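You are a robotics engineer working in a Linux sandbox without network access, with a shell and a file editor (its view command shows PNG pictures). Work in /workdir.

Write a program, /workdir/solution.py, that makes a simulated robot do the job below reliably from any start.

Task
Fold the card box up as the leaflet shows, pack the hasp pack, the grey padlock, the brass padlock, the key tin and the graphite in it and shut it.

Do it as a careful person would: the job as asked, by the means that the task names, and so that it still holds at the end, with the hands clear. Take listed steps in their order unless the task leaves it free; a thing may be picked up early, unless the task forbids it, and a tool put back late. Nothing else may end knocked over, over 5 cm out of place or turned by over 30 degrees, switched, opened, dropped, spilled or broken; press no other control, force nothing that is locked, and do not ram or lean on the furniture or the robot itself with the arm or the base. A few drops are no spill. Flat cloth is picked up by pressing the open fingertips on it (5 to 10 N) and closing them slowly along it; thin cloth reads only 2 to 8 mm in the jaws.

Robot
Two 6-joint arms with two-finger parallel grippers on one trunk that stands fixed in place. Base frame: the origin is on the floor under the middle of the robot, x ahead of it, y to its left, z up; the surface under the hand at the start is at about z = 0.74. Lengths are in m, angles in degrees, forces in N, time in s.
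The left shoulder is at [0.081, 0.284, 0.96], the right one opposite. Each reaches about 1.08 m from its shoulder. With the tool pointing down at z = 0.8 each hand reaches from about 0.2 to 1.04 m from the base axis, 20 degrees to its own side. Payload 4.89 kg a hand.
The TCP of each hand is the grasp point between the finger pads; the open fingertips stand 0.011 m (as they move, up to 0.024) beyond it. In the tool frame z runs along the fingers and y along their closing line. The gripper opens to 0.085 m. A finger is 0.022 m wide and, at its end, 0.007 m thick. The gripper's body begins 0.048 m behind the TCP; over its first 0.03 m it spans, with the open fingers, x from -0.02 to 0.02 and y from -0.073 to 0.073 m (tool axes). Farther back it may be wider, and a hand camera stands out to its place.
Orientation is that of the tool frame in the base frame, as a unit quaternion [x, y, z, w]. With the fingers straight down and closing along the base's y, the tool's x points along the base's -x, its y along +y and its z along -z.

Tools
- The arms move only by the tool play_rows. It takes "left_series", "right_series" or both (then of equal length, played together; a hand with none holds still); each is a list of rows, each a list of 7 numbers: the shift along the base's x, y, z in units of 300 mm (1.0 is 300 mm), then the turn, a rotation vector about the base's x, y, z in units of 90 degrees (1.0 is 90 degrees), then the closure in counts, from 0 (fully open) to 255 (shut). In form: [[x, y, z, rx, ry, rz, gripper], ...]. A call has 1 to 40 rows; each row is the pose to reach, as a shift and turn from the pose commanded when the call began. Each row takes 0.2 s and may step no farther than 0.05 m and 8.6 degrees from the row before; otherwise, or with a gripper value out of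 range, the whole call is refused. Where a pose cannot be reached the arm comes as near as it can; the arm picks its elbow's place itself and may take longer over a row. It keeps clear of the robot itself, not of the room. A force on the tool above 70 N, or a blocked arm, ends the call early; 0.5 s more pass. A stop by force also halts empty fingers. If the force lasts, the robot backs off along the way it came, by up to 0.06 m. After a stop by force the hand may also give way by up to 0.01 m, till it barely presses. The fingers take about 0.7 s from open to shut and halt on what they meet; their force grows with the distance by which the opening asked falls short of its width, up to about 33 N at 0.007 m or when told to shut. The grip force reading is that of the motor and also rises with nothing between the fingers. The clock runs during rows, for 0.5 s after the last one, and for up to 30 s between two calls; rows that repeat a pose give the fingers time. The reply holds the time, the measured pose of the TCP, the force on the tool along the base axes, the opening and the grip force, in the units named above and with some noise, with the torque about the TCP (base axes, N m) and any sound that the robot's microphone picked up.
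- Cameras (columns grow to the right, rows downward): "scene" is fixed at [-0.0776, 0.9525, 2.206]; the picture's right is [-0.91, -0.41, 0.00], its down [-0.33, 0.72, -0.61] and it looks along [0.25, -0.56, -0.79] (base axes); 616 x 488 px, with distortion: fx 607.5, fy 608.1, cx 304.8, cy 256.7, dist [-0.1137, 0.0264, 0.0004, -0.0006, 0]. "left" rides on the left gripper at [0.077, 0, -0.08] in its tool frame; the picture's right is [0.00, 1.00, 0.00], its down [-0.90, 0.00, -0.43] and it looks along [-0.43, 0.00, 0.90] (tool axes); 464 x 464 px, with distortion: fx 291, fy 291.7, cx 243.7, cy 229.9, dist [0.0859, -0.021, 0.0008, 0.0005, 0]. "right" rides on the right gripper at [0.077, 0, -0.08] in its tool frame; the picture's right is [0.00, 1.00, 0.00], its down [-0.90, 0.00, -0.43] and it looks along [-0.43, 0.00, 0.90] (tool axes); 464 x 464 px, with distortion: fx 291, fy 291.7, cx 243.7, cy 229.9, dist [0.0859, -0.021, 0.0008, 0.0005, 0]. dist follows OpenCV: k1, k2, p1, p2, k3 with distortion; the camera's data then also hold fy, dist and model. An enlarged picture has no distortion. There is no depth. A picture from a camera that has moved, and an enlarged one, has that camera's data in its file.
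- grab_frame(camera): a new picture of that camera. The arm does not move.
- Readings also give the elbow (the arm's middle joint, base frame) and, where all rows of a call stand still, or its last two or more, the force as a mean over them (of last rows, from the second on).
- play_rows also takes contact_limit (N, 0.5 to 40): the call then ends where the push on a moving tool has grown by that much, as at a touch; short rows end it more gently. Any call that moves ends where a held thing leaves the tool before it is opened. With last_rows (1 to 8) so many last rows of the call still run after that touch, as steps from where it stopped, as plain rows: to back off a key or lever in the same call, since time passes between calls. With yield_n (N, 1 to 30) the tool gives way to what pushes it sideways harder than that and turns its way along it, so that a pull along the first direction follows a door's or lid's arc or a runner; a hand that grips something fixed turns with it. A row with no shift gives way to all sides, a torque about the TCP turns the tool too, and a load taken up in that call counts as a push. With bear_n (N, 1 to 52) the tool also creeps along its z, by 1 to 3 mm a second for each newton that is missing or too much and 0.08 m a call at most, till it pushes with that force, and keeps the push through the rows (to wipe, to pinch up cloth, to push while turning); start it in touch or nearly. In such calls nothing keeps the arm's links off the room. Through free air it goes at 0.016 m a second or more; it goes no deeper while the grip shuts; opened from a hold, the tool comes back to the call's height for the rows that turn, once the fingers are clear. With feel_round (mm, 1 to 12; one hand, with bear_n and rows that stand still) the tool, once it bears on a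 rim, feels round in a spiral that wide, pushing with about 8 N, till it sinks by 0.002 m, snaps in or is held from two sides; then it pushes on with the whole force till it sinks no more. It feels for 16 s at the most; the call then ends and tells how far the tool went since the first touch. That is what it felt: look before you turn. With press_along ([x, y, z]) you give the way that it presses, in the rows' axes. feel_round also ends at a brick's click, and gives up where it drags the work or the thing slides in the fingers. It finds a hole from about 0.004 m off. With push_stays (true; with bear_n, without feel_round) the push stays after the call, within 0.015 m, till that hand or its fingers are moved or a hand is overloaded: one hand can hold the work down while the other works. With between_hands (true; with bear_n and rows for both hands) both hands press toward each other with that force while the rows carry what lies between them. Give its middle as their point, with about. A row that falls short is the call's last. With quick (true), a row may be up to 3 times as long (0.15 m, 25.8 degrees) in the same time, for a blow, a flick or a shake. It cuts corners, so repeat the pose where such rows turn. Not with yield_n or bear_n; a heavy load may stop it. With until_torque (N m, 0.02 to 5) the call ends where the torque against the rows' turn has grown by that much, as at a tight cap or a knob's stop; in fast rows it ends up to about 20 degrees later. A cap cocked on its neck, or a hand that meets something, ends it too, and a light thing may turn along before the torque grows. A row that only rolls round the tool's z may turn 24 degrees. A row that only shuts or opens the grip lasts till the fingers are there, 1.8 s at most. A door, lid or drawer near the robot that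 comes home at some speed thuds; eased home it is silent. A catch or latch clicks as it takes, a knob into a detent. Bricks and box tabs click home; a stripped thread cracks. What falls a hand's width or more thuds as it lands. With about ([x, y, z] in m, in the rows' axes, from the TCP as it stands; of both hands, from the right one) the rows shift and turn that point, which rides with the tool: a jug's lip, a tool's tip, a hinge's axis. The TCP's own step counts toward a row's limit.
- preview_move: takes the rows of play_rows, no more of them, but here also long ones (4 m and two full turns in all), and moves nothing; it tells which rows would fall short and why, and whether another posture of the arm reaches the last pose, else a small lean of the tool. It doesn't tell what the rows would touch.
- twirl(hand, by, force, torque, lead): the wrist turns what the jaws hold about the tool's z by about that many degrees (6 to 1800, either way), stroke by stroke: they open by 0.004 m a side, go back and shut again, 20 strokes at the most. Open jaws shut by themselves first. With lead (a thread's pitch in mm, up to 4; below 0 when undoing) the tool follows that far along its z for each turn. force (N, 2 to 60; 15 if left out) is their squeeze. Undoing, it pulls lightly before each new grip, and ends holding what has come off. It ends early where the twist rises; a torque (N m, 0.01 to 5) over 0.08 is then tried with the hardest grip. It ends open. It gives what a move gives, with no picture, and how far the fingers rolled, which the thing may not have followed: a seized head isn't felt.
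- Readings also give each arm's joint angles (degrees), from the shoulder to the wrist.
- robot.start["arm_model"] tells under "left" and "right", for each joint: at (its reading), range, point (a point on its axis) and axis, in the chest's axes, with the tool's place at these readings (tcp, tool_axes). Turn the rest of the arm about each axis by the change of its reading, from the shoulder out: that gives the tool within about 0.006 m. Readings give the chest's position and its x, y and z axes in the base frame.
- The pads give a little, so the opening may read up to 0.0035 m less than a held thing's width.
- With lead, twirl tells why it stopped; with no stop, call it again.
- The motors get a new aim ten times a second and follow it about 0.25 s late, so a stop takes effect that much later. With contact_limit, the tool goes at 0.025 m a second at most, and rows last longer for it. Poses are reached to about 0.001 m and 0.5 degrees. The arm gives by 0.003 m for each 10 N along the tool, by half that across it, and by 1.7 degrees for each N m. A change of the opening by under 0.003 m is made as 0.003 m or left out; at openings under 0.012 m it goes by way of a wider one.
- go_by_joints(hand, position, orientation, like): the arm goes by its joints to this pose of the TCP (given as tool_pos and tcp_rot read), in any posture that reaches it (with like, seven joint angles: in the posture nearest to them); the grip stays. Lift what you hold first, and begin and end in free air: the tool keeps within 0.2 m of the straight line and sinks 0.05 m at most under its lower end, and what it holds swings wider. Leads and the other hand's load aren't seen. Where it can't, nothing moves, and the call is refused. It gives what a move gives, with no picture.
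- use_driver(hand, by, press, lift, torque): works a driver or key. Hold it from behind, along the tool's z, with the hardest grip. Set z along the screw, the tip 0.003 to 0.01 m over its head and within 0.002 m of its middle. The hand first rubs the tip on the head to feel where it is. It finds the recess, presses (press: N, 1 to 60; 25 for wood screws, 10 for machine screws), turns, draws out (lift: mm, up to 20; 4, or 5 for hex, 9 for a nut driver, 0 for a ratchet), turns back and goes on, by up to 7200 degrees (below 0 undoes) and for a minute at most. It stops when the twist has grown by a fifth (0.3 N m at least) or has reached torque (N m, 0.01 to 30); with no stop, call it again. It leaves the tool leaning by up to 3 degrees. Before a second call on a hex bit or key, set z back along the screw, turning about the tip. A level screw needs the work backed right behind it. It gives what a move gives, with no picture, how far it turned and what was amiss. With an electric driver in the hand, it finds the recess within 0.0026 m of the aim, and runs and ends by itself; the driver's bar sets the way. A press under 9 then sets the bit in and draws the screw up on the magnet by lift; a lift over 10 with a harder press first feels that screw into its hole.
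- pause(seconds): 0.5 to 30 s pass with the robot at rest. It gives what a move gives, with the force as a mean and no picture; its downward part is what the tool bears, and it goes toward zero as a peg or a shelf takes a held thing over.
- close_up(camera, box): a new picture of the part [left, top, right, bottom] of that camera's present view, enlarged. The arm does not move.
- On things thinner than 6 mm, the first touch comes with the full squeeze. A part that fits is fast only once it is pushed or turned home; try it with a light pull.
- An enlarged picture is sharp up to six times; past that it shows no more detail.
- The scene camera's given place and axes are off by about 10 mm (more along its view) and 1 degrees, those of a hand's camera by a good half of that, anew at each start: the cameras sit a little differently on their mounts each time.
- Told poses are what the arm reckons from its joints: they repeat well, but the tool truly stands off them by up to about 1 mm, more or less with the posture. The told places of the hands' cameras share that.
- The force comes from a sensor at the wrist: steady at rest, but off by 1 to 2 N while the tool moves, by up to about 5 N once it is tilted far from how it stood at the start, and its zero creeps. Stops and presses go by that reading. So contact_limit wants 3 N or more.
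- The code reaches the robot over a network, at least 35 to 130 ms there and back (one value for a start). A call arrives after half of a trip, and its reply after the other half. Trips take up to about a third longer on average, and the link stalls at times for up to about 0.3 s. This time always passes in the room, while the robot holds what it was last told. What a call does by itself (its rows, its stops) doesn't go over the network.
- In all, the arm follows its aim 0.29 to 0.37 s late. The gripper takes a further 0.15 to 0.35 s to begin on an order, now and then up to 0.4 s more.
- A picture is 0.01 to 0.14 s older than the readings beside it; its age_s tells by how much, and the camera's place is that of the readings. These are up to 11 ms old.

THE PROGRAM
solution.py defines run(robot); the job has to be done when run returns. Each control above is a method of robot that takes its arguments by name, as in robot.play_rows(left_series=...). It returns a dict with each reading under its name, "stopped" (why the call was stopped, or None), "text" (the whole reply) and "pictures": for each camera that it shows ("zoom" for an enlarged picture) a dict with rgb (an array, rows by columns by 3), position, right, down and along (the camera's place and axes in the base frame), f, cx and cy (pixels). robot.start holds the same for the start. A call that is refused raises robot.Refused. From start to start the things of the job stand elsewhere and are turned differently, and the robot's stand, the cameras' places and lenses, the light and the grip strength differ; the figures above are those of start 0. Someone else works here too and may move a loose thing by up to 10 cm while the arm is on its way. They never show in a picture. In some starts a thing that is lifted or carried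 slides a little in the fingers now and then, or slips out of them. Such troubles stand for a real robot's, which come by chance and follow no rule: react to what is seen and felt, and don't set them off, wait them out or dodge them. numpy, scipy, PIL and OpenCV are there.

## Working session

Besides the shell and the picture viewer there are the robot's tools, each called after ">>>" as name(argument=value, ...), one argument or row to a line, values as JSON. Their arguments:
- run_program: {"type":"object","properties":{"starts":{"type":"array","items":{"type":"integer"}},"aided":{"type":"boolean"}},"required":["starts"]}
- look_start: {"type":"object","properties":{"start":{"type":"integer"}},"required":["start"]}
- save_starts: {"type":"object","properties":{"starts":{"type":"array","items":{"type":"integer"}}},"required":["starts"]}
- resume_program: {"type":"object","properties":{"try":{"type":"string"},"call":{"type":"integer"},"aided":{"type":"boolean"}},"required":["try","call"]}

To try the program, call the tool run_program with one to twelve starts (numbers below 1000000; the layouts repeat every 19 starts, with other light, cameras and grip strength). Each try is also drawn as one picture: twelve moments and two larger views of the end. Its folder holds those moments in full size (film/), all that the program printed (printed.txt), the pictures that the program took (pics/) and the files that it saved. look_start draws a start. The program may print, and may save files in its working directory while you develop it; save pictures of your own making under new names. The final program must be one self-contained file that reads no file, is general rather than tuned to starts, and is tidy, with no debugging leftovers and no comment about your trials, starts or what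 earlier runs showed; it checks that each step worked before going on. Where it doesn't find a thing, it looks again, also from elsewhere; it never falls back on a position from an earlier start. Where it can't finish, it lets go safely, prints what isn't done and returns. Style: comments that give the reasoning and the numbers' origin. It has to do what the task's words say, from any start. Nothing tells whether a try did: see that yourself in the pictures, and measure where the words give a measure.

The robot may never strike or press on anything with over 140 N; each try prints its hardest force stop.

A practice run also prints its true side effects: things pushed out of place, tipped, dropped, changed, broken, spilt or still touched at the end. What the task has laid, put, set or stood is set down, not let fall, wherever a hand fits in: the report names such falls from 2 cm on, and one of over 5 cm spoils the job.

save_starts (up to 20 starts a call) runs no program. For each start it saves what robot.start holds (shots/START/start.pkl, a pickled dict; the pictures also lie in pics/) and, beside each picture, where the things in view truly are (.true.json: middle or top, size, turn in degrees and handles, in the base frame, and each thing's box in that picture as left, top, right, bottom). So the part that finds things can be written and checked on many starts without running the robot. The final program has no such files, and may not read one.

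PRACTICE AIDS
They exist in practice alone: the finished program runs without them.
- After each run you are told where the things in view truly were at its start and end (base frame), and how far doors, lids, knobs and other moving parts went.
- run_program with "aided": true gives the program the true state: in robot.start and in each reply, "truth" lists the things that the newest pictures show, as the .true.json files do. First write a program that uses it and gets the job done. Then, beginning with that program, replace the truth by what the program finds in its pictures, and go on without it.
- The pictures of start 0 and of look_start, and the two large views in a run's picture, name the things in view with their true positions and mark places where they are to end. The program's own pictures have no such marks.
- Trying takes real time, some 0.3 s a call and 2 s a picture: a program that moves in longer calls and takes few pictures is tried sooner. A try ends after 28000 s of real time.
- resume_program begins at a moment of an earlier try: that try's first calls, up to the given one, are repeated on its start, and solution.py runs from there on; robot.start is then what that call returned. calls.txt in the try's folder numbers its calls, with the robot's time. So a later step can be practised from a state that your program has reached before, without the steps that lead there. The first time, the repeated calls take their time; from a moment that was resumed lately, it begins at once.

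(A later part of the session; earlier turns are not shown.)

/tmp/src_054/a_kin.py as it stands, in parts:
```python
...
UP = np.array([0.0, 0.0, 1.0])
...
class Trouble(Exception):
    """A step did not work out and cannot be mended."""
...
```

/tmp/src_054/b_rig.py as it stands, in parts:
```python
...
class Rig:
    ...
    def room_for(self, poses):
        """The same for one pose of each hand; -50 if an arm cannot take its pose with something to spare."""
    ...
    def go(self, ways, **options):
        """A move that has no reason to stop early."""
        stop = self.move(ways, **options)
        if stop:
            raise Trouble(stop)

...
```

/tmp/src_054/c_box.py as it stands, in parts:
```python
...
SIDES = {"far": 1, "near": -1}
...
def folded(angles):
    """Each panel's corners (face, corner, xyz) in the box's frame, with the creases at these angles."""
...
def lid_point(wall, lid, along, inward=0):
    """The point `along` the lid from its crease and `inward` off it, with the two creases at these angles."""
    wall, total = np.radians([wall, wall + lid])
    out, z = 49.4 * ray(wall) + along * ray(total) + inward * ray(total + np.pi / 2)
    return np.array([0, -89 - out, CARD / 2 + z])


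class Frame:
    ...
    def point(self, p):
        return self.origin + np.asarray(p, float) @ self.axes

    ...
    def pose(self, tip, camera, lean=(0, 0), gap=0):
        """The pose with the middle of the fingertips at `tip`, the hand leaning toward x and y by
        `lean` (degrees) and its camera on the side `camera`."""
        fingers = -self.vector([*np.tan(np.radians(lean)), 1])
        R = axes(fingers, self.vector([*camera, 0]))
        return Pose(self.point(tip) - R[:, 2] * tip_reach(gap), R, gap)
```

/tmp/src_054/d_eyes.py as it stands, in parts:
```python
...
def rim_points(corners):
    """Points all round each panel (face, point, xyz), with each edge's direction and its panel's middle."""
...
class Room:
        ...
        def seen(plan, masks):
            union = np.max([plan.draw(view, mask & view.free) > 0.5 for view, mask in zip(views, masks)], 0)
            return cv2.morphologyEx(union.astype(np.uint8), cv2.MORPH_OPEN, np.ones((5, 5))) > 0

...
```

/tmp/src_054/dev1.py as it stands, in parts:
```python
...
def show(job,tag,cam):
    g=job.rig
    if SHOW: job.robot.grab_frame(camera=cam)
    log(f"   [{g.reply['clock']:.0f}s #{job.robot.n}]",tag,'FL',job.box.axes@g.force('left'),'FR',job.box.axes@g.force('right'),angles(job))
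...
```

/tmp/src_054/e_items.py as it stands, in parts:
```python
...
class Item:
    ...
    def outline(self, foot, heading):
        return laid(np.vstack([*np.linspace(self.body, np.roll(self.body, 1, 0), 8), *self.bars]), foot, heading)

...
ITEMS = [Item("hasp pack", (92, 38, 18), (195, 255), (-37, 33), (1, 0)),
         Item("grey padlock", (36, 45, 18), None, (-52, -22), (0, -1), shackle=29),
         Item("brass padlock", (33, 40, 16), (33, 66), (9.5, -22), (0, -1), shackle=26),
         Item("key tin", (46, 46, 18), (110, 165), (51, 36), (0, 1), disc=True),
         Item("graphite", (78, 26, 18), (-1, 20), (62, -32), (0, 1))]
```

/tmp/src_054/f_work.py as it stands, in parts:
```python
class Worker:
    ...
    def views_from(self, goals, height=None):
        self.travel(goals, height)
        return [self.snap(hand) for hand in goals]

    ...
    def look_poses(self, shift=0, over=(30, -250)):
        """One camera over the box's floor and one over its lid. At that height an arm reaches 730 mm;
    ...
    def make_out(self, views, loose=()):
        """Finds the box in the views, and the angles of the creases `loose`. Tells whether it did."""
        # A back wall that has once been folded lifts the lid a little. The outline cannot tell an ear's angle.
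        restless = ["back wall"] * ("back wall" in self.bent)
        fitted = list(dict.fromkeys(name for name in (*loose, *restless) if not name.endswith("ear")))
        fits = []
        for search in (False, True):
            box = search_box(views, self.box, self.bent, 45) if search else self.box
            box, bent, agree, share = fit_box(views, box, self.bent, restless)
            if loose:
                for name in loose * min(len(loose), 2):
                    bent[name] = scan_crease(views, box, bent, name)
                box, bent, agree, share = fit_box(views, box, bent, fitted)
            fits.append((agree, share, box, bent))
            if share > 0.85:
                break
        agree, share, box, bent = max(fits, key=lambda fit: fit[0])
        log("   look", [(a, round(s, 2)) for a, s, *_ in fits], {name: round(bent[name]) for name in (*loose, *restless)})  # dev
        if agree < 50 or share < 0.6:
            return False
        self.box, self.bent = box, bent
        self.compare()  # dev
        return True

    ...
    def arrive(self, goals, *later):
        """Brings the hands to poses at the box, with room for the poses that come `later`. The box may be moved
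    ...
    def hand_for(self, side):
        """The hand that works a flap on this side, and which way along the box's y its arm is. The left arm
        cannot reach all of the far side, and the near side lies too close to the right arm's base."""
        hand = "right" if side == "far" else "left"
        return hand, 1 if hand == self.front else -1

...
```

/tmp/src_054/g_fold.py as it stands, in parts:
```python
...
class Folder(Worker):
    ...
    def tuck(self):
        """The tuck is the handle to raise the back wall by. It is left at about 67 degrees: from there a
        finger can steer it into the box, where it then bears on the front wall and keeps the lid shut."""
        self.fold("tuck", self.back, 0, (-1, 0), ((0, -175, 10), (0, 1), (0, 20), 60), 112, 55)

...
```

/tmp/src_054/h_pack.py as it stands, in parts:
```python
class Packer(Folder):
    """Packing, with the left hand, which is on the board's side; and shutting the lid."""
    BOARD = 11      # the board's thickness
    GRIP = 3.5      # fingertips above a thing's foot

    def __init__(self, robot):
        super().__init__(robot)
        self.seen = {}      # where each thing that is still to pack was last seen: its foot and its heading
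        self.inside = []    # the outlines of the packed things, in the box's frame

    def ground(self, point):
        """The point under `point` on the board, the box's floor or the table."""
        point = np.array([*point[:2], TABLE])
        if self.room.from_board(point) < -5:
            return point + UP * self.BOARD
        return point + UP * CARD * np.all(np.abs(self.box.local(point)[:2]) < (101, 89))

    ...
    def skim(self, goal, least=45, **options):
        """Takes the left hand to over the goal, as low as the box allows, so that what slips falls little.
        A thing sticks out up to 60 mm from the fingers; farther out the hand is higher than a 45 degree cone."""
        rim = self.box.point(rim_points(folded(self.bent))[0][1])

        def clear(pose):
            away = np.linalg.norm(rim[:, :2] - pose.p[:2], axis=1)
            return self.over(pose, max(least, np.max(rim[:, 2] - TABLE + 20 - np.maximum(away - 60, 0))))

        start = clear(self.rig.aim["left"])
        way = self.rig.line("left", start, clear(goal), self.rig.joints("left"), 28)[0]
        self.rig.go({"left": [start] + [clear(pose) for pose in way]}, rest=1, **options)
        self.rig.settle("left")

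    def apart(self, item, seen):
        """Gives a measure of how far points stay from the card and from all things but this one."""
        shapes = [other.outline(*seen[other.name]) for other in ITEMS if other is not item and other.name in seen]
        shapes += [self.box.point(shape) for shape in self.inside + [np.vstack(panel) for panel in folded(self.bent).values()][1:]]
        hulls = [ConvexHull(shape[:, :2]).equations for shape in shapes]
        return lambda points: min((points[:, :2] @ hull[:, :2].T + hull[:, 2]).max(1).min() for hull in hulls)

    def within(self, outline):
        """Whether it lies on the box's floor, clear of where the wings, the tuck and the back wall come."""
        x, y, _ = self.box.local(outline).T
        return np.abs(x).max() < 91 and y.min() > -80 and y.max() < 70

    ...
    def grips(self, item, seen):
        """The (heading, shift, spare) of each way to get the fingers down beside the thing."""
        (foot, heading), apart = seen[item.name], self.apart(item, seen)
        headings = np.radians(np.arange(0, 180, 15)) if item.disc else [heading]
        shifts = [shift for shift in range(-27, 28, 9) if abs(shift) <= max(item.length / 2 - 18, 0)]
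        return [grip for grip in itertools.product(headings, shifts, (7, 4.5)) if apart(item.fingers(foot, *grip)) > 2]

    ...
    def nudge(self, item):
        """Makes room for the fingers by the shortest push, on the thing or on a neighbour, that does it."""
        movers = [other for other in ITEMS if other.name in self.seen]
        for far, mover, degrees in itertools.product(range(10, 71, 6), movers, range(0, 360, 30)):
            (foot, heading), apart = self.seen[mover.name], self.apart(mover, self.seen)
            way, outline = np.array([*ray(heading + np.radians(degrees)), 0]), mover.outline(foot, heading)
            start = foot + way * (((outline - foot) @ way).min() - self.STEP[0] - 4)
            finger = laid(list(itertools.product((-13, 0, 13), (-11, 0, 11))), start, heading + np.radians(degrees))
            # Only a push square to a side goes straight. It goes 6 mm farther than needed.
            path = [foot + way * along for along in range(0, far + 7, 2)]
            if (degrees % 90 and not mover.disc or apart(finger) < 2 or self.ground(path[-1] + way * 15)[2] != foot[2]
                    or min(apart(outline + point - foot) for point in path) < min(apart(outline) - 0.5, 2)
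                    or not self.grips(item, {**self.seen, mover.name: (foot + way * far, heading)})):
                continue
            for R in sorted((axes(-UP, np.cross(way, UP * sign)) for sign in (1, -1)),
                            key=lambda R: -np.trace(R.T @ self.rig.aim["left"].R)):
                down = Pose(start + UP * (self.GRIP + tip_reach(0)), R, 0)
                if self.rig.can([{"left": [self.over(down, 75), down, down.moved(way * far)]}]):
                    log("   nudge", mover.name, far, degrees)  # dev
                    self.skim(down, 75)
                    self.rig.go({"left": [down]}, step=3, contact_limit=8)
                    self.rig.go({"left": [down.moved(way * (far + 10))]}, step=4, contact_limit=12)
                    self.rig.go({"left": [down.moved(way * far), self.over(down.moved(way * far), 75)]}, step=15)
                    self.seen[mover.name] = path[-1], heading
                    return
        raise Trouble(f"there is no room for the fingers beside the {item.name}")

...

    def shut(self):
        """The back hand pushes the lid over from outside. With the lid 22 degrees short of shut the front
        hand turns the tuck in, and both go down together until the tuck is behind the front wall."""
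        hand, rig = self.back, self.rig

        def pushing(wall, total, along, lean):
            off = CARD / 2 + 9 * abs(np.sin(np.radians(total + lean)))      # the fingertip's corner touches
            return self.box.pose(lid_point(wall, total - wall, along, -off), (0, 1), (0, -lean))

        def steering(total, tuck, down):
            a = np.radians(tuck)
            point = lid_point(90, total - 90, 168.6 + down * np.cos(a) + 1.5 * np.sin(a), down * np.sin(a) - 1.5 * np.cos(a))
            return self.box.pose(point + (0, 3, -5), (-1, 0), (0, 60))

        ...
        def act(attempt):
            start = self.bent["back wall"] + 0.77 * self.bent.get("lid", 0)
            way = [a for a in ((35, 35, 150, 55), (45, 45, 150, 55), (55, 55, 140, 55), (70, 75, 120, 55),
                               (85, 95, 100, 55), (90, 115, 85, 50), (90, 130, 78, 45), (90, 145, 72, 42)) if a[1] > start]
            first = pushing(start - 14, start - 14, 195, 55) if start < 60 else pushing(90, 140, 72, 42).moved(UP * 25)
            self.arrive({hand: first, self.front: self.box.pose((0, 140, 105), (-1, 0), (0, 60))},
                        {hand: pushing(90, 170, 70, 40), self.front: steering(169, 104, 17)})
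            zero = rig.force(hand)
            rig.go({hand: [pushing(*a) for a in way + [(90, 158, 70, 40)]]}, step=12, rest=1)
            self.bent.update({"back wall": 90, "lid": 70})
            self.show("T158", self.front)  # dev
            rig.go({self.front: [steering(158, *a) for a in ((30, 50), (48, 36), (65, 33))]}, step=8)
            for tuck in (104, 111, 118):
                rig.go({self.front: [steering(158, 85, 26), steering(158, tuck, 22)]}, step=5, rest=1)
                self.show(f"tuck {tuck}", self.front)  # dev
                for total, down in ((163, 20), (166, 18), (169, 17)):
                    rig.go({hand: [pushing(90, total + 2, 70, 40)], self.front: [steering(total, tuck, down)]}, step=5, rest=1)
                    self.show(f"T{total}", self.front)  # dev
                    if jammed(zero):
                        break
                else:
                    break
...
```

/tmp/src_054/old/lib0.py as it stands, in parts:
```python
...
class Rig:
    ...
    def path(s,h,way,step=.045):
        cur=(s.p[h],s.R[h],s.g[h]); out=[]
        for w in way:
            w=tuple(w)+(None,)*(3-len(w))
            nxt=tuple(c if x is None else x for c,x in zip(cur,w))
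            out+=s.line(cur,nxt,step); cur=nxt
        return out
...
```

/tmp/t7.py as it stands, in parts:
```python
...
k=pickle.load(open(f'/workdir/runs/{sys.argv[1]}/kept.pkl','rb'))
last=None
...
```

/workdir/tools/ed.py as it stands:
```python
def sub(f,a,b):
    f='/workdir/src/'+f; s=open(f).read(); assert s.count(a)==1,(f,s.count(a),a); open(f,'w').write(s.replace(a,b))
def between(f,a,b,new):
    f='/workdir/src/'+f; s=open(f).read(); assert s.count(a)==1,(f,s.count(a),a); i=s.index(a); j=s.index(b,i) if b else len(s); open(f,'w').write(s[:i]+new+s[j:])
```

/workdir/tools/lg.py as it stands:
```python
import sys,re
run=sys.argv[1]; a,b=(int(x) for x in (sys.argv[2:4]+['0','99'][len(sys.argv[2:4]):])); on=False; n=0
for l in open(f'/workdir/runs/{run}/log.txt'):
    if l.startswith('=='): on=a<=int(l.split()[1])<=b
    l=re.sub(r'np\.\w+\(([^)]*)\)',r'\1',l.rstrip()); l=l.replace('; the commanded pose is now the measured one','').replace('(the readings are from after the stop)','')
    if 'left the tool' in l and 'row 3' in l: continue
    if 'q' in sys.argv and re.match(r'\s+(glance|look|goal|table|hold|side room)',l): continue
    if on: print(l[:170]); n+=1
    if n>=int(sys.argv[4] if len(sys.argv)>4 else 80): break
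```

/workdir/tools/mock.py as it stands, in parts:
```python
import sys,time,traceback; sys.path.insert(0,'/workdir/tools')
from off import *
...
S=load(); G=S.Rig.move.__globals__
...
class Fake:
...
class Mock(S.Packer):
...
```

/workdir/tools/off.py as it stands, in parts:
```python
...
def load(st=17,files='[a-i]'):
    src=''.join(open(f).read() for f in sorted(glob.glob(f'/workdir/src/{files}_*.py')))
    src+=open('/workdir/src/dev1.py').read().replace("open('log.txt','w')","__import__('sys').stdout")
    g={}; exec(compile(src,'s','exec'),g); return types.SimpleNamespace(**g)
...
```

View /workdir/v/o.png

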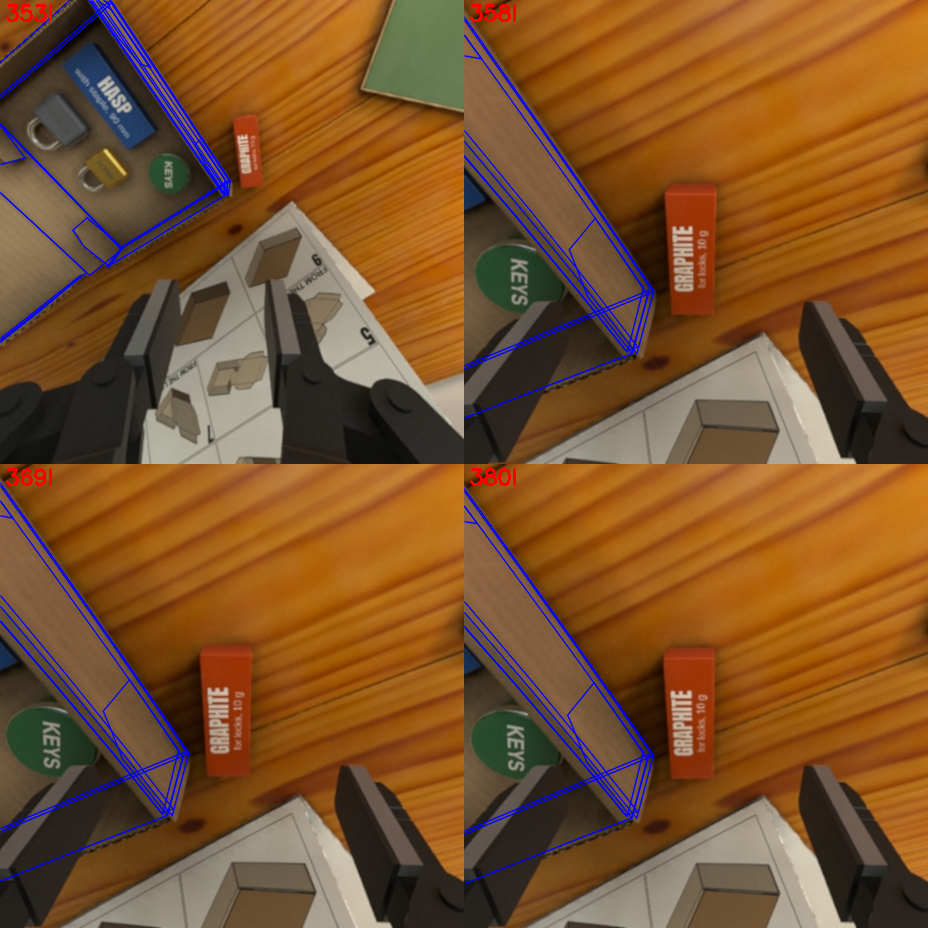

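```bash
cd /workdir
cat > /tmp/e1.py <<'EOF'
import sys; sys.path.insert(0,'/workdir/tools')
from ed import *
sub('src/f_work.py','''        # A back wall that has once been folded lifts the lid a little. The outline cannot tell an ear's angle.
        restless = ["back wall"] * ("back wall" in self.bent)
''','''        # A back wall that has been laid flat again creeps up a little. The outline cannot tell an ear's angle.
        restless = ["back wall"] * (self.bent.get("back wall", 90) < 20)
''')
sub('src/h_pack.py','''        A thing sticks out up to 60 mm from the fingers; farther out the hand is higher than a 45 degree cone."""
        rim = self.box.point(rim_points(folded(self.bent))[0][1])
''','''        A thing sticks out up to 60 mm from the fingers; farther out the hand is higher than a 45 degree cone.
        The open lid may stand 6 degrees off its believed angle."""
        walls = self.bent["back wall"] + np.array([-6, 6])
        rim = self.box.point(np.vstack([rim_points(folded({**self.bent, "back wall": wall}))[0][1] for wall in walls]))
''')
between('src/h_pack.py','    def apart(self, item, seen):','    def within(','''    def apart(self, item, seen, flare=0):
        """Gives a measure of how far points stay from all things but this one, and from the card less `flare`."""
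        things = [other.outline(*seen[other.name]) for other in ITEMS if other is not item and other.name in seen]
        things += map(self.box.point, self.inside)
        card = [self.box.point(np.vstack(panel)) for name, panel in folded(self.bent).items() if name != "floor"]
        hulls = [ConvexHull(shape[:, :2]).equations - (0, 0, margin)
                 for shapes, margin in ((things, 0), (card, flare)) for shape in shapes]
        return lambda points: min((points[:, :2] @ hull[:, :2].T + hull[:, 2]).max(1).min() for hull in hulls)

''')
sub('src/h_pack.py','''        (foot, heading), apart = seen[item.name], self.apart(item, seen)
''','''        (foot, heading), apart = seen[item.name], self.apart(item, seen, self.FLARE)
''')
sub('src/h_pack.py','''    GRIP = 3.5      # fingertips above a thing's foot
''','''    GRIP = 3.5      # fingertips above a thing's foot
    FLARE = 10      # a finger stands out this much farther at the height of the box's rim than at its tip
''')
sub('src/h_pack.py','''            if (degrees % 90 and not mover.disc or apart(finger) < 2 or self.ground(path[-1] + way * 15)[2] != foot[2]
''','''            if (degrees % 90 and not mover.disc or self.apart(mover, self.seen, self.FLARE)(finger) < 2
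                    or self.ground(path[-1] + way * 15)[2] != foot[2]
''')
between('src/h_pack.py','''            start = self.bent["back wall"] + 0.77''','''            self.arrive({hand: first''','''            if attempt:
                with contextlib.suppress(Trouble):
                    self.tighten_wings()
            wall = self.bent["back wall"]
            start = wall + self.bent.get("lid", 0)
            way = [a for a in ((35, 35, 150, 55), (45, 45, 150, 55), (55, 55, 140, 55), (70, 75, 120, 55),
                               (85, 95, 100, 55), (90, 115, 85, 50), (90, 130, 78, 45), (90, 145, 72, 42)) if a[1] > start]
            first = pushing(wall - 14, start - 14, 195, 55)
''')
sub('src/h_pack.py','''            for tuck in (104, 111, 118):
''','''            for tuck in (112, 119, 126, 133):
''')
sub('src/h_pack.py','''self.front: steering(169, 104, 17)})''','''self.front: steering(169, 112, 17)})''')
sub('src/h_pack.py','''    def shut(self):
''','''    def tighten_wings(self):
        """A wing that has been brushed outward stays so, and meets the side. Both are pushed in by 25 degrees,
        at once so that the box stays put, and with the hands leaning out so that the knuckles miss the tuck."""
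        middle = lid_point(self.bent["back wall"], self.bent.get("lid", 0), 125, 30) - 8 * UP

        def beside(x):
            return {self.hand_for(side)[0]: self.box.pose(middle + (s * x, 0, 0), (s, 0), (20 * s, 0))
                    for side, s in SIDES.items()}

        self.arrive(beside(135), beside(96))
        for x, rest in ((96, 10), (135, 0)):
            self.rig.go({hand: [pose] for hand, pose in beside(x).items()}, step=6, rest=rest)
            self.show(f"wings {x}", "left")  # dev

    def shut(self):
''')
EOF
python3 /tmp/e1.py && cat tools/ed.py && cat tools/mock.py | head -80 && cat tools/build.py
```

```text
Traceback (most recent call last):
  File "/tmp/e1.py", line 3, in <module>
    sub('src/f_work.py','''        # A back wall that has once been folded lifts the lid a little. The outline cannot tell an ear's angle.
    ~~~^^^^^^^^^^^^^^^^^^^^^^^^^^^^^^^^^^^^^^^^^^^^^^^^^^^^^^^^^^^^^^^^^^^^^^^^^^^^^^^^^^^^^^^^^^^^^^^^^^^^^^^^^^^^^^^^^^^^^^^^^^^^^^^^^^^
  File "/workdir/tools/ed.py", line 2, in sub
    f='/workdir/src/'+f; s=open(f).read(); assert s.count(a)==1,(f,s.count(a),a); open(f,'w').write(s.replace(a,b))
                           ~~~~^^^
FileNotFoundError: [Errno 2] No such file or directory: '/workdir/src/src/f_work.py'
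```

```bash
cd /workdir && sed -i "s#'src/#'#g" /tmp/e1.py && python3 /tmp/e1.py && cat tools/mock.py | head -90 && cat tools/build.py
```

```text
import sys,time,traceback; sys.path.insert(0,'/workdir/tools')
from off import *
from scipy.spatial.transform import Rotation as Ro
S=load(); G=S.Rig.move.__globals__
LINES=[]
G['log']=lambda *a: LINES.append(' '.join(map(str,a))); G['SHOW']=False; G['lid_angle']=lambda *a:92
G['print']=lambda *a: LINES.append('PRINT '+' '.join(map(str,a[1:]))+' @'+'>'.join(f.name for f in traceback.extract_tb(sys.exc_info()[2])[1:]))
class Fake:
    def __init__(s,st):
        s.start=start(st)[0]; s.r={k:v for k,v in s.start.items() if k!='pictures'}; s.r['stopped']=None; s.r['text']=''; s.n=0; s.truth={}
        chest=np.array(s.start['chest position'])*1000
        s.arms={h:S.Arm(s.start['arm_model'][h],chest) for h in S.HANDS}; s.minR={h:999 for h in S.HANDS}; s.pics=0
    def play_rows(s,**k):
        s.n+=1; s.r=dict(s.r)
        for h in S.HANDS:
            rows=k.get(h+'_series')
            if not rows: continue
            assert 1<=len(rows)<=40
            p0=np.array(s.r[h+'_tool_pos'])*1000; R0=Ro.from_quat(s.r[h+'_tcp_rot']).as_matrix(); q=np.radians(s.r[h+'_joint angles'])[S.Arm.USED]
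            last=np.zeros(6)
            for r in rows:
                r=np.array(r); assert np.linalg.norm(r[:3]-last[:3])*300<=50,'long row'
                assert (Ro.from_rotvec(r[3:6]*np.pi/2)*Ro.from_rotvec(last[3:]*np.pi/2).inv()).magnitude()<=np.radians(8.6),'turn'
                last=r[:6]; p=p0+r[:3]*300; R=S.turn(r[3:6]*np.pi/2)@R0; q=s.arms[h].solve(p,R,q)
                if p[2]+R[2,2]*S.tip_reach(85*(1-r[6]/255))<750: s.minR[h]=min(s.minR[h],np.linalg.norm(p[:2]-s.arms[h].points[0,:2]))
            j=np.zeros(7); j[S.Arm.USED]=np.degrees(q)
            s.r.update({h+'_tool_pos':p/1000,h+'_tcp_rot':Ro.from_matrix(R).as_quat(),h+'_joint angles':j,h+'_finger_gap':.085*(1-r[6]/255),h+'_contact_force':[0,0,45 if 'bear_n' in k else 0],h+'_gripper_force':20})
            n=len(rows)
        s.r['clock']+=.2*n+.6; s.r['heard']='click, click'
        return s.r
    def pause(s,seconds): s.r['clock']+=seconds; return s.r
class Mock(S.Packer):
    def snap(s,h): s.robot.pics+=1
    def survey(s):
        B,R,M=cached(S,s.st); s.overview(0); s.box=B; s.front,s.back=S.HANDS[::-1] if B.mirrored else S.HANDS
        s.rig.obstacles.append(lambda b:(R.from_leaflet(b[:,:3])-b[:,3]).min()); s.room=R
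        for away,hh,side,tilt in ((230,410,1,0),(110,410,-1,20),(170,200,-1,20)):
            try: s.views_from({h:s.eye(B.point((0,-77+e*away,0)),hh,B.vector((0,e*side,0)),tilt) for h,e in ((s.front,1),(s.back,-1))},290)
            except S.Trouble as e: LINES.append('PRINT survey %s %s'%(away,e))
        s.views_from(s.look_poses(),285)
    def look(s,*l):
        s.views_from(s.look_poses())
        for n in l if s.acted else ():
            if 'side' in n: s.bent[n]=86
            if 'wing' in n: s.bent[n]=93
    acted=True
    def stand_clear(s): raise RuntimeError('retry')
    def make_out(s,v,l=()): return True
    def in_place(s): s.robot.pics+=2; return True
    def pry(s,hand,at,length,*a):
        out=S.unit(at(1,0).p-at(0,0).p); f=s.rig.force; c=[0]
        def force(h): c[0]+=1; return out*15*(c[0]>2)
        s.rig.force=force; super().pry(hand,at,length,*a); s.rig.force=f; return 0
    def spot(s,item,view,near,reach,least=0):
        if np.linalg.norm(s.box.local(s.ground(near))[:2])<110:
            s.seen[item.name]=s.place_for(item); LINES.append('place %s'%(s.box.local(s.seen[item.name][0])[:2]-item.place).round()); return True
        t=s.d[item.name]; a=np.radians(t['yaw']+(90 if item.shackle else 0))
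        s.seen[item.name]=np.array([*(np.array(t['centre'][:2])*1000-S.ray(a)*item.shackle/2),751]),a; return True
    def holds(s,item): return True
def one(st):
    j=Mock(Fake(st)); j.st=st; j.d=survey(st)[1]; t0=time.time(); out=[]
    for name,step in j.steps():
        LINES.clear()
        try: step()
        except Exception as e: out.append(f'  {name}: FAIL '+(str(e) if isinstance(e,S.Trouble) else '' if isinstance(e,RuntimeError) else traceback.format_exc()[-600:])); bad=1
        else: bad=0
        rooms=[int(l.split()[-1]) for l in LINES if '!! room' in l]
        if rooms: out.append(f'  {name}: room {min(rooms)}')
        out+=['  '+name+': '+l for l in dict.fromkeys(LINES) if l.startswith('PRINT')]
        if 'v' in sys.argv: out+=[name[:22]+l for l in dict.fromkeys(LINES) if 'goal' in l or 'place [' in l or 'raised 8' in l or 'raised 7' in l][:5]
        if bad: break
    print(st,'clock %.0f calls %d pics %d cpu %.0f'%(j.robot.r['clock'],j.robot.n,j.robot.pics,time.time()-t0),'minR',{h:round(v) for h,v in j.robot.minR.items()},*['\n'+o for o in out],flush=True)
if __name__=='__main__':
    from multiprocessing import Pool
    Pool(2).map(one,[int(a) for a in sys.argv[1:] if a.isdigit()] or range(19),1)
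"""build.py [final] [show] [keep] [last=N] [resume=RUN:STEP] [hook=file]"""
import sys,pickle,glob,base64,zlib
o=dict((a.split('=')+[1])[:2] for a in sys.argv[1:])
src=''.join(open(f).read() for f in sorted(glob.glob('/workdir/src/[a-i]_*.py')))
if 'final' in o:
    src=''.join(l for l in src.splitlines(True) if not l.rstrip().endswith('# dev'))
else:
    src+=open('/workdir/src/dev1.py').read(); state=None
    if 'resume' in o:
        r,k=o['resume'].split(':'); b=open(f'/workdir/runs/{r}/state{k}.pkl','rb').read()
        state=base64.b64encode(zlib.compress(b)).decode(); print('resume',r,'call',pickle.loads(b)['call'])
    src+=f"SHOW={'show' in o}\nKEEP={'keep' in o}\nLAST={int(o.get('last',99))}\nSTATE={state!r}\n"
    if 'hook' in o: src+=open(o['hook']).read()
compile(src,'s','exec')
open('/workdir/solution.py','w').write(src); print(len(src.splitlines()),'lines')
```

```bash
cd /workdir && OMP_NUM_THREADS=1 python3 tools/mock.py 2>&1 | tail -40 && python3 tools/build.py show resume=054_start14:14
```

```text
1 clock 628 calls 253 pics 84 cpu 5 minR {'left': 574, 'right': 344}
0 clock 681 calls 270 pics 96 cpu 7 minR {'left': 508, 'right': 319}
2 clock 633 calls 252 pics 84 cpu 6 minR {'left': 563, 'right': 360}
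3 clock 629 calls 250 pics 84 cpu 6 minR {'left': 563, 'right': 360}
4 clock 631 calls 253 pics 84 cpu 6 minR {'left': 574, 'right': 344}
5 clock 662 calls 266 pics 92 cpu 7 minR {'left': 594, 'right': 363}
6 clock 652 calls 263 pics 90 cpu 7 minR {'left': 629, 'right': 337} 
  find the blank: PRINT survey 170 no free way was found for the arms
7 clock 632 calls 253 pics 84 cpu 6 minR {'left': 563, 'right': 360}
8 clock 636 calls 257 pics 88 cpu 6 minR {'left': 608, 'right': 367}
9 clock 633 calls 253 pics 84 cpu 5 minR {'left': 574, 'right': 344}
10 clock 658 calls 265 pics 92 cpu 7 minR {'left': 575, 'right': 322}
11 clock 648 calls 258 pics 88 cpu 6 minR {'left': 541, 'right': 360}
13 clock 628 calls 252 pics 84 cpu 6 minR {'left': 563, 'right': 360}
12 clock 661 calls 266 pics 92 cpu 7 minR {'left': 563, 'right': 351}
15 clock 644 calls 259 pics 88 cpu 6 minR {'left': 591, 'right': 372}
14 clock 670 calls 265 pics 92 cpu 8 minR {'left': 523, 'right': 349}
17 clock 628 calls 252 pics 84 cpu 5 minR {'left': 580, 'right': 353}
16 clock 689 calls 278 pics 100 cpu 8 minR {'left': 563, 'right': 333}
18 clock 638 calls 257 pics 88 cpu 6 minR {'left': 613, 'right': 343}
resume 054_start14 call 418
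1840 lines
```

>>> resume_program(
  try="054_start14",
  call=418,
  aided=true,
)

```text
start 14: the program ran to its end; ended at 897 s after 31 calls; force stops 0; side effects: none; picture: runs/055_start14/film.png
truly, at the start (base frame, m): card box middle [0.425, -0.21, 0.741], turned -7.0 degrees; hasp pack middle [0.577, 0.237, 0.76], turned 83.0 degrees; card box inside top [0.425, -0.208, 0.743], turned -7.0 degrees; grey padlock middle [0.671, 0.304, 0.76], turned 83.0 degrees; brass padlock middle [0.662, 0.216, 0.759], turned 83.0 degrees; key tin middle [0.556, 0.343, 0.76], turned 83.0 degrees; graphite middle [0.508, 0.253, 0.76], turned 83.0 degrees; box leaflet middle [0.721, -0.2, 0.873], turned -87.0 degrees; card box right back ear middle [0.565, -0.114, 0.741], turned to 0.0 degrees (shut 90.0, open 0.0); card box right side middle [0.55, -0.226, 0.741], turned to 0.0 degrees (shut 90.0, open 0.0); card box right lid wing middle [0.569, -0.001, 0.741], turned to 0.0 degrees (shut 90.0, open 0.0); card box right front ear middle [0.535, -0.34, 0.741], turned to -0.0 degrees (shut 90.0, open 0.0); card box back wall middle [0.44, -0.097, 0.741], turned to -0.0 degrees (shut 90.0, open 0.0); shed set board middle [0.593, 0.273, 0.745], turned 83.0 degrees; card box lid middle [0.454, 0.011, 0.741], turned to 0.0 degrees (shut 90.0, open 0.0); card box front wall middle [0.411, -0.323, 0.741], turned to -0.0 degrees (shut 90.0, open 0.0)
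truly, at the end (base frame, m): card box inside top [0.431, -0.314, 0.743], turned 0.0 degrees; card box wall top middle [0.431, -0.402, 0.79], turned to 93.1 degrees (shut 90.0, open 0.0); card box back wall middle [0.43, -0.226, 0.766], turned to 88.5 degrees (shut 90.0, open 0.0); card box lid middle [0.431, -0.31, 0.787], turned to 93.7 degrees (shut 90.0, open 0.0); card box front wall middle [0.431, -0.405, 0.766], turned to 89.4 degrees (shut 90.0, open 0.0); card box inner wall middle [0.431, -0.398, 0.766], turned to 86.1 degrees (shut 90.0, open 0.0); card box lid flap middle [0.431, -0.394, 0.764], turned to 86.0 degrees (shut 90.0, open 0.0); card box right lid wing middle [0.528, -0.311, 0.768], turned to 89.0 degrees (shut 90.0, open 0.0); card box right side middle [0.533, -0.315, 0.766], turned to 89.5 degrees (shut 90.0, open 0.0); box leaflet middle [0.721, -0.2, 0.873], turned -87.0 degrees; card box left lid wing middle [0.335, -0.313, 0.768], turned to 94.4 degrees (shut 90.0, open 0.0); card box left side middle [0.329, -0.317, 0.766], turned to 89.5 degrees (shut 90.0, open 0.0)
truly, parts that move: card box right back ear turns from 90 (shut) to 0 (open) degrees: 0 at the start, -27 to 155.4 on the way, 89.5 at the end; card box right side turns from 90 (shut) to 0 (open) degrees: 0 at the start, 0 to 145.8 on the way, 89.5 at the end; card box right lid wing turns from 90 (shut) to 0 (open) degrees: 0 at the start, 0 to 158.7 on the way, 89 at the end; card box right front ear turns from 90 (shut) to 0 (open) degrees: -0 at the start, -27.1 to 153 on the way, 89.6 at the end; card box back wall turns from 90 (shut) to 0 (open) degrees: -0 at the start, -1.6 to 90.5 on the way, 88.5 at the end; card box lid turns from 90 (shut) to 0 (open) degrees: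 0 at the start, -5 to 93.7 on the way, 93.7 at the end; card box front wall turns from 90 (shut) to 0 (open) degrees: -0 at the start, -0 to 90.6 on the way, 89.4 at the end; card box lid flap turns from 90 (shut) to 0 (open) degrees: 0 at the start, 0 to 107.8 on the way, 86 at the end
```

```bash
cd /workdir && python3 tools/lg.py 055_start14 14 14 60
```

```text
== 14 shut the lid #419 845s real 1
   glance -2991.0 [ -1065.  -9476. -18860.]
   [866s #426] T158 FL [-1.7 -1.1  3.7] FR [0.5 0.  3.7] lid=68 tuck=42 bw=90 wt=93 llw=94 lbe=90 rlw=89 rbe=90 fw=89
   [871s #429] tuck 112 FL [-2.9 -5.6  7.7] FR [0.6 4.1 2.3] tuck=100 lid=65 iw=86 lfe=90 rfe=90
   [872s #431] T163 FL [-3.9 -6.7  8. ] FR [-0.2  4.5  2.5] tuck=98 lid=72
   [874s #433] T166 FL [-3.3 -6.5  8.4] FR [1.5 4.4 1.7] lid=75
   [875s #435] T169 FL [-3.2 -6.6  9. ] FR [1.5 3.9 2.1] tuck=96 lid=78
   [878s #438] T176 FL [-1.5 -1.9  5.2] FR [ 0.8 -0.2  3.5] lid=84 tuck=94
   [879s #440] T181 FL [-0.8 -1.8  3.9] FR [ 0.7 -0.1  3.6] lid=91 tuck=89
   [881s #442] T184 FL [-1.9 -1.7  8.5] FR [ 0.7 -0.1  3.7]
   [882s #444] T186 FL [-2.2 -2.6 12.2] FR [ 0.5 -0.4  3.5]
   likeness 0.96 93.0
   lid 93.0
   look [(313, 0.93)] {'tuck': 90}
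   [897s #449] true at [ 0.1 -0.5] 0.0 bw=88 lid=94 tuck=86
DONE 897.1 85
```

```bash
cd /workdir && cat > src/hook_jam.py <<'EOF'
def HOOK(job,k):
    if k!=14: return
    old=job.show; seen=[]
    def sh(tag,cam):
        old(tag,cam)
        if tag=='T163' and not seen:
            seen.append(1); raise Trouble('forced jam')
    job.show=sh
EOF
python3 tools/build.py show resume=054_start14:14 hook=src/hook_jam.py
```

```text
resume 054_start14 call 418
1848 lines
```

>>> resume_program(
  try="054_start14",
  call=418,
  aided=true,
)

```text
start 14: the program ran to its end; ended at 902 s after 29 calls; force stops 0; side effects: none; picture: runs/056_start14/film.png
truly, at the start (base frame, m): card box middle [0.425, -0.21, 0.741], turned -7.0 degrees; hasp pack middle [0.577, 0.237, 0.76], turned 83.0 degrees; card box inside top [0.425, -0.208, 0.743], turned -7.0 degrees; grey padlock middle [0.671, 0.304, 0.76], turned 83.0 degrees; brass padlock middle [0.662, 0.216, 0.759], turned 83.0 degrees; key tin middle [0.556, 0.343, 0.76], turned 83.0 degrees; graphite middle [0.508, 0.253, 0.76], turned 83.0 degrees; box leaflet middle [0.721, -0.2, 0.873], turned -87.0 degrees; card box right back ear middle [0.565, -0.114, 0.741], turned to 0.0 degrees (shut 90.0, open 0.0); card box right side middle [0.55, -0.226, 0.741], turned to 0.0 degrees (shut 90.0, open 0.0); card box right lid wing middle [0.569, -0.001, 0.741], turned to 0.0 degrees (shut 90.0, open 0.0); card box right front ear middle [0.535, -0.34, 0.741], turned to -0.0 degrees (shut 90.0, open 0.0); card box back wall middle [0.44, -0.097, 0.741], turned to -0.0 degrees (shut 90.0, open 0.0); shed set board middle [0.593, 0.273, 0.745], turned 83.0 degrees; card box lid middle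 [0.454, 0.011, 0.741], turned to 0.0 degrees (shut 90.0, open 0.0); card box front wall middle [0.411, -0.323, 0.741], turned to -0.0 degrees (shut 90.0, open 0.0)
truly, at the end (base frame, m): card box middle [0.431, -0.317, 0.741], turned 0.0 degrees; hasp pack middle [0.388, -0.351, 0.752], turned 1.0 degrees; card box inside top [0.431, -0.315, 0.743], turned 0.0 degrees; grey padlock middle [0.379, -0.278, 0.752], turned 0.0 degrees; brass padlock middle [0.439, -0.28, 0.751], turned 1.0 degrees; key tin middle [0.482, -0.357, 0.752], turned -97.0 degrees; graphite middle [0.491, -0.282, 0.752], turned -90.0 degrees; card box lid flap middle [0.43, -0.171, 0.954], turned to 54.8 degrees (shut 90.0, open 0.0); card box right lid wing middle [0.528, -0.192, 0.864], turned to 89.0 degrees (shut 90.0, open 0.0); card box lid middle [0.43, -0.175, 0.857], turned to 35.5 degrees (shut 90.0, open 0.0); card box wall top middle [0.432, -0.403, 0.79], turned to 93.2 degrees (shut 90.0, open 0.0); card box left lid wing middle [0.335, -0.193, 0.864], turned to 94.3 degrees (shut 90.0, open 0.0); card box right side middle [0.533, -0.316, 0.766], turned to 89.5 degrees (shut 90.0, open 0.0); card box inner wall middle [0.432, -0.399, 0.766], turned to 86.0 degrees (shut 90.0, open 0.0); card box front wall middle [0.432, -0.406, 0.766], turned to 89.4 degrees (shut 90.0, open 0.0); card box right back ear middle [0.505, -0.229, 0.766], turned to 85.9 degrees (shut 90.0, open 0.0)
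truly, parts that move: card box right back ear turns from 90 (shut) to 0 (open) degrees: 0 at the start, 0 to 90 on the way, 85.9 at the end; card box right side turns from 90 (shut) to 0 (open) degrees: 0 at the start, 0 to 89.5 on the way, 89.5 at the end; card box right lid wing turns from 90 (shut) to 0 (open) degrees: 0 at the start, 0 to 89 on the way, 89 at the end; card box right front ear turns from 90 (shut) to 0 (open) degrees: -0 at the start, -0 to 89.6 on the way, 89.6 at the end; card box back wall turns from 90 (shut) to 0 (open) degrees: -0 at the start, -0 to 90.6 on the way, 42.7 at the end; card box lid turns from 90 (shut) to 0 (open) degrees: 0 at the start, -1.3 to 70.9 on the way, 35.5 at the end; card box front wall turns from 90 (shut) to 0 (open) degrees: -0 at the start, -0 to 89.4 on the way, 89.4 at the end; card box wall top turns from 90 (shut) to 0 (open) degrees: 93.2 at the start, 93.2 to 93.2 on the way, 93.2 at the end
```

```bash
cd /workdir && python3 tools/lg.py 056_start14 14 14 70
```

```text
== 14 shut the lid #419 845s real 1
   glance -2920.0 [ -1309. -10093. -19757.]
   [866s #426] T158 FL [-1.6 -1.2  3.9] FR [0.5 0.1 3.8] lid=67 tuck=42 bw=90 wt=93 llw=94 lbe=90 rlw=89 rbe=90 fw=89
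   [871s #429] tuck 112 FL [-4.4 -9.9 12.5] FR [ 1.   4.3 -0.1] tuck=98 lid=61 iw=86 lfe=90 rfe=90
   [872s #431] T163 FL [ -4.  -11.1  19.8] FR [ 0.9  4.5 -2.4] lid=65
Starting the step again: forced jam
   likeness 0.3 98.5
   lid None
   look [(239, 0.91)] {'back wall': 40, 'lid': 38}
   [893s #441] true at [ 0.1 -2.2] 0.4 tuck=55 lid=36 rs=90 rbe=86
   glance -4792.0 [   944.  -5610. -17962.]
FAILED ^^^^^^^^^^^^^^^^^^^^^^^^^
                {hand: pushing(90, 170, 70, 40), self.front: steering(169, 112, 17)})
                ^^^^^^^^^^^^^^^^^^^^^^^^^^^^^^^^^^^^^^^^^^^^^^^^^^^^^^^^^^^^^^^^^^^^^
  File "solution.py", line 950, in arrive
    self.look()
    ~~~~~~~~~^^
  File "solution.py", line 929, in look
    if self.make_out(self.views_from(self.look_poses(shift)), loose):
       ~~~~~~~~~~~~~^^^^^^^^^^^^^^^^^^^^^^^^^^^^^^^^^^^^^^^^^^^^^^^^
  File "solution.py", line 904, in make_out
    restless = ["back wall"] * (self.bent.get("back wall", 90) < 20)
               ~~~~~~~~~~~~~~^~~~~~~~~~~~~~~~~~~~~~~~~~~~~~~~~~~~~~~
TypeError: can't multiply sequence by non-int of type 'numpy.bool'
```

```bash
cd /workdir && python3 - <<'EOF'
import sys; sys.path.insert(0,'/workdir/tools')
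from ed import *
sub('f_work.py','''        restless = ["back wall"] * (self.bent.get("back wall", 90) < 20)
''','''        restless = ["back wall"] if self.bent.get("back wall", 90) < 20 else []
''')
EOF
cat > /tmp/t8.py <<'EOF'
import sys; sys.path.insert(0,'/workdir/tools')
from mock import *
import glob,pickle
def t(run):
    st=pickle.load(open(run+'/state14.pkl','rb')); n=int(run.split('start')[-1])%19
    j=Mock(Fake(n)); j.st=n; G['restore'](j,st)
    j.bent.update({'back wall':42,'lid':35,'tuck':70})
    j.views_from(j.look_poses())
    mid=S.lid_point(42,35,125,30)-8*S.UP; out=[]
    for lean,cam in ((20,'out'),(10,'out'),(20,'y'),(20,'-y'),(20,'arm'),(20,'-arm')):
        r=[]
        for x,up in ((135,0),(96,0),(135,100)):
            poses={}
            for side,s in S.SIDES.items():
                h,d=j.hand_for(side)
                poses[h]=j.box.pose(mid+(s*x,0,up),{'out':(s,0),'y':(0,1),'-y':(0,-1),'arm':(0,d),'-arm':(0,-d)}[cam],(lean*s,0))
            r.append(round(j.rig.room_for(poses)))
        out.append((lean,cam,r))
    try: j.tighten_wings(); res='ok'
    except S.Trouble as e: res=str(e)
    print(run[-7:],res,out)
for run in sorted(glob.glob('/workdir/runs/054_*')): t(run)
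EOF
python3 /tmp/t8.py
```

```text
_start1 no free way was found for the arms [(20, 'out', [-50, -50, -50]), (10, 'out', [-50, -50, -50]), (20, 'y', [-43, 13, -70]), (20, '-y', [-43, 13, -69]), (20, 'arm', [-43, 13, -69]), (20, '-arm', [-43, 13, -69])]
start12 no free way was found for the arms [(20, 'out', [-50, -50, -50]), (10, 'out', [-50, -50, -50]), (20, 'y', [-43, 13, -70]), (20, '-y', [-43, 13, -70]), (20, 'arm', [-43, 13, -70]), (20, '-arm', [-43, 13, -70])]
start13 no free way was found for the arms [(20, 'out', [-50, -50, -50]), (10, 'out', [-50, -50, -50]), (20, 'y', [-41, 18, -68]), (20, '-y', [-41, 17, -68]), (20, 'arm', [-41, 17, -68]), (20, '-arm', [-41, 18, -68])]
start14 no free way was found for the arms [(20, 'out', [-50, -50, -50]), (10, 'out', [-50, 82, -50]), (20, 'y', [-25, 20, -35]), (20, '-y', [-25, 20, -35]), (20, 'arm', [-25, 20, -35]), (20, '-arm', [-25, 20, -35])]
start15 no free way was found for the arms [(20, 'out', [-50, -50, -50]), (10, 'out', [-50, -50, -50]), (20, 'y', [-41, 17, -68]), (20, '-y', [-41, 18, -68]), (20, 'arm', [-41, 17, -68]), (20, '-arm', [-41, 17, -68])]
start18 no free way was found for the arms [(20, 'out', [-50, -50, -50]), (10, 'out', [-50, -50, -50]), (20, 'y', [-41, 18, -68]), (20, '-y', [-41, 18, -68]), (20, 'arm', [-41, 18, -68]), (20, '-arm', [-41, 18, -68])]
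_start2 no free way was found for the arms [(20, 'out', [-50, -50, -50]), (10, 'out', [-50, -50, -50]), (20, 'y', [-41, 17, -68]), (20, '-y', [-41, 17, -68]), (20, 'arm', [-41, 17, -68]), (20, '-arm', [-41, 17, -68])]
_start3 no free way was found for the arms [(20, 'out', [-50, -50, -50]), (10, 'out', [-50, -50, -50]), (20, 'y', [-42, 16, -69]), (20, '-y', [-42, 16, -69]), (20, 'arm', [-42, 16, -69]), (20, '-arm', [-42, 16, -69])]
_start4 no free way was found for the arms [(20, 'out', [-50, -50, -50]), (10, 'out', [-50, -50, -50]), (20, 'y', [-40, 12, -65]), (20, '-y', [-40, 12, -65]), (20, 'arm', [-40, 12, -65]), (20, '-arm', [-40, 12, -65])]
_start6 no free way was found for the arms [(20, 'out', [-50, -50, -50]), (10, 'out', [-50, -50, -50]), (20, 'y', [-42, 15, -69]), (20, '-y', [-42, 16, -69]), (20, 'arm', [-42, 16, -69]), (20, '-arm', [-42, 15, -69])]
_start7 no free way was found for the arms [(20, 'out', [-50, -50, -50]), (10, 'out', [-50, -50, -50]), (20, 'y', [-42, 17, -69]), (20, '-y', [-42, 17, -69]), (20, 'arm', [-42, 17, -69]), (20, '-arm', [-42, 17, -69])]
_start8 no free way was found for the arms [(20, 'out', [-50, -50, -50]), (10, 'out', [-50, -50, -50]), (20, 'y', [-42, 17, -69]), (20, '-y', [-41, 17, -69]), (20, 'arm', [-41, 17, -69]), (20, '-arm', [-42, 17, -69])]
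```

```bash
cd /workdir && cat /tmp/t7.py; python3 - <<'EOF'
import pickle,glob
import sys; sys.path.insert(0,'/workdir/tools')
for run in sorted(glob.glob('runs/054_*'))+sorted(glob.glob('runs/047_*')):
    try: k=pickle.load(open(run+'/kept.pkl','rb'))
    except Exception as e: continue
    out=[];last={}
    for n,v in k.items():
        for t in v[2] or []:
            if 'wing' in t['name'] and t['now']>20:
                m=t['name'].split()[2][0]
                if abs(last.get(m,0)-t['now'])>.4: out.append(f"#{n}{m}={t['now']:.1f}"); last[m]=t['now']
                if '14' in run: out.append(f'({n}{m})')
    print(run[5:],*out)
EOF
```

```text
import pickle,sys
k=pickle.load(open(f'/workdir/runs/{sys.argv[1]}/kept.pkl','rb'))
last=None
for n in sorted(k):
    if n<int(sys.argv[2]) or n>int(sys.argv[3]): continue
    t={x['name'][9:]:round(x['now']) for x in k[n][2] or [] if 'now' in x and any(w in x['name'] for w in sys.argv[4].split(','))}
    if t and t!=last: print(n,k[n][0][0],t,end='; ')
    last=t or last
054_start1 #233l=95.0 #274r=94.1
054_start12 #243l=93.9 #284r=93.5
054_start13 #219l=94.3 #259r=94.0 #371l=93.4
054_start14 #279r=94.8 (279r) (280r) (282r) (283r) (299r) (300r) (305r) (306r) (311r) (312r) (329r) #329l=94.4 (329l) (330r) (330l) (333r) (334r) (336r) (364l) (366r) #403r=89.0 (403r) (411r) (412r) (418r) (421l) (421r) (422l) (422r) (440r) (440l) (441r) (441l) (443r) (443l) (444r) (444l) (446l) (446r) (447l) (447r) (449r) (449l) (450r) (450l) (452l) (452r) (453l) (453r) (455r) (455l) (456r) (456l) (473r) (473l) (474r) (474l) (476r) (476l) (477r) (477l) (479r) (479l) (480r) (480l) (495r) (495l) (496r) (496l) (498r) (498l) (499r) (499l) (501r) (501l) (502r) (502l) (518r) #518l=94.0 (518l) (519r) (519l) (521r) (521l) (522r) (522l)
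054_start15 #242l=94.0 #293r=94.0
054_start18 #240l=94.6 #291r=95.0
054_start2 #223l=94.1 #263r=94.1 #373l=93.0
054_start3 #220l=94.2 #243r=94.3
054_start4 #220l=94.9 #279r=92.1 #382l=93.9
054_start6 #268l=94.4 #318r=93.1
054_start7 #223l=94.6 #245r=93.9 #422l=93.7 #423r=93.0
054_start8 #216l=94.7 #267r=92.3
047_start0 #213l=94.2 #253r=94.3
047_start10 #219l=39.3 #244l=100.9 #283r=93.7 #392l=99.9
047_start11 #214l=94.3 #254r=94.5
047_start14
047_start16 #210l=95.6 #250r=93.4
047_start5 #212l=94.0 #252r=94.2 #363l=93.0
047_start6
047_start9 #221l=94.1 #261r=94.9
```

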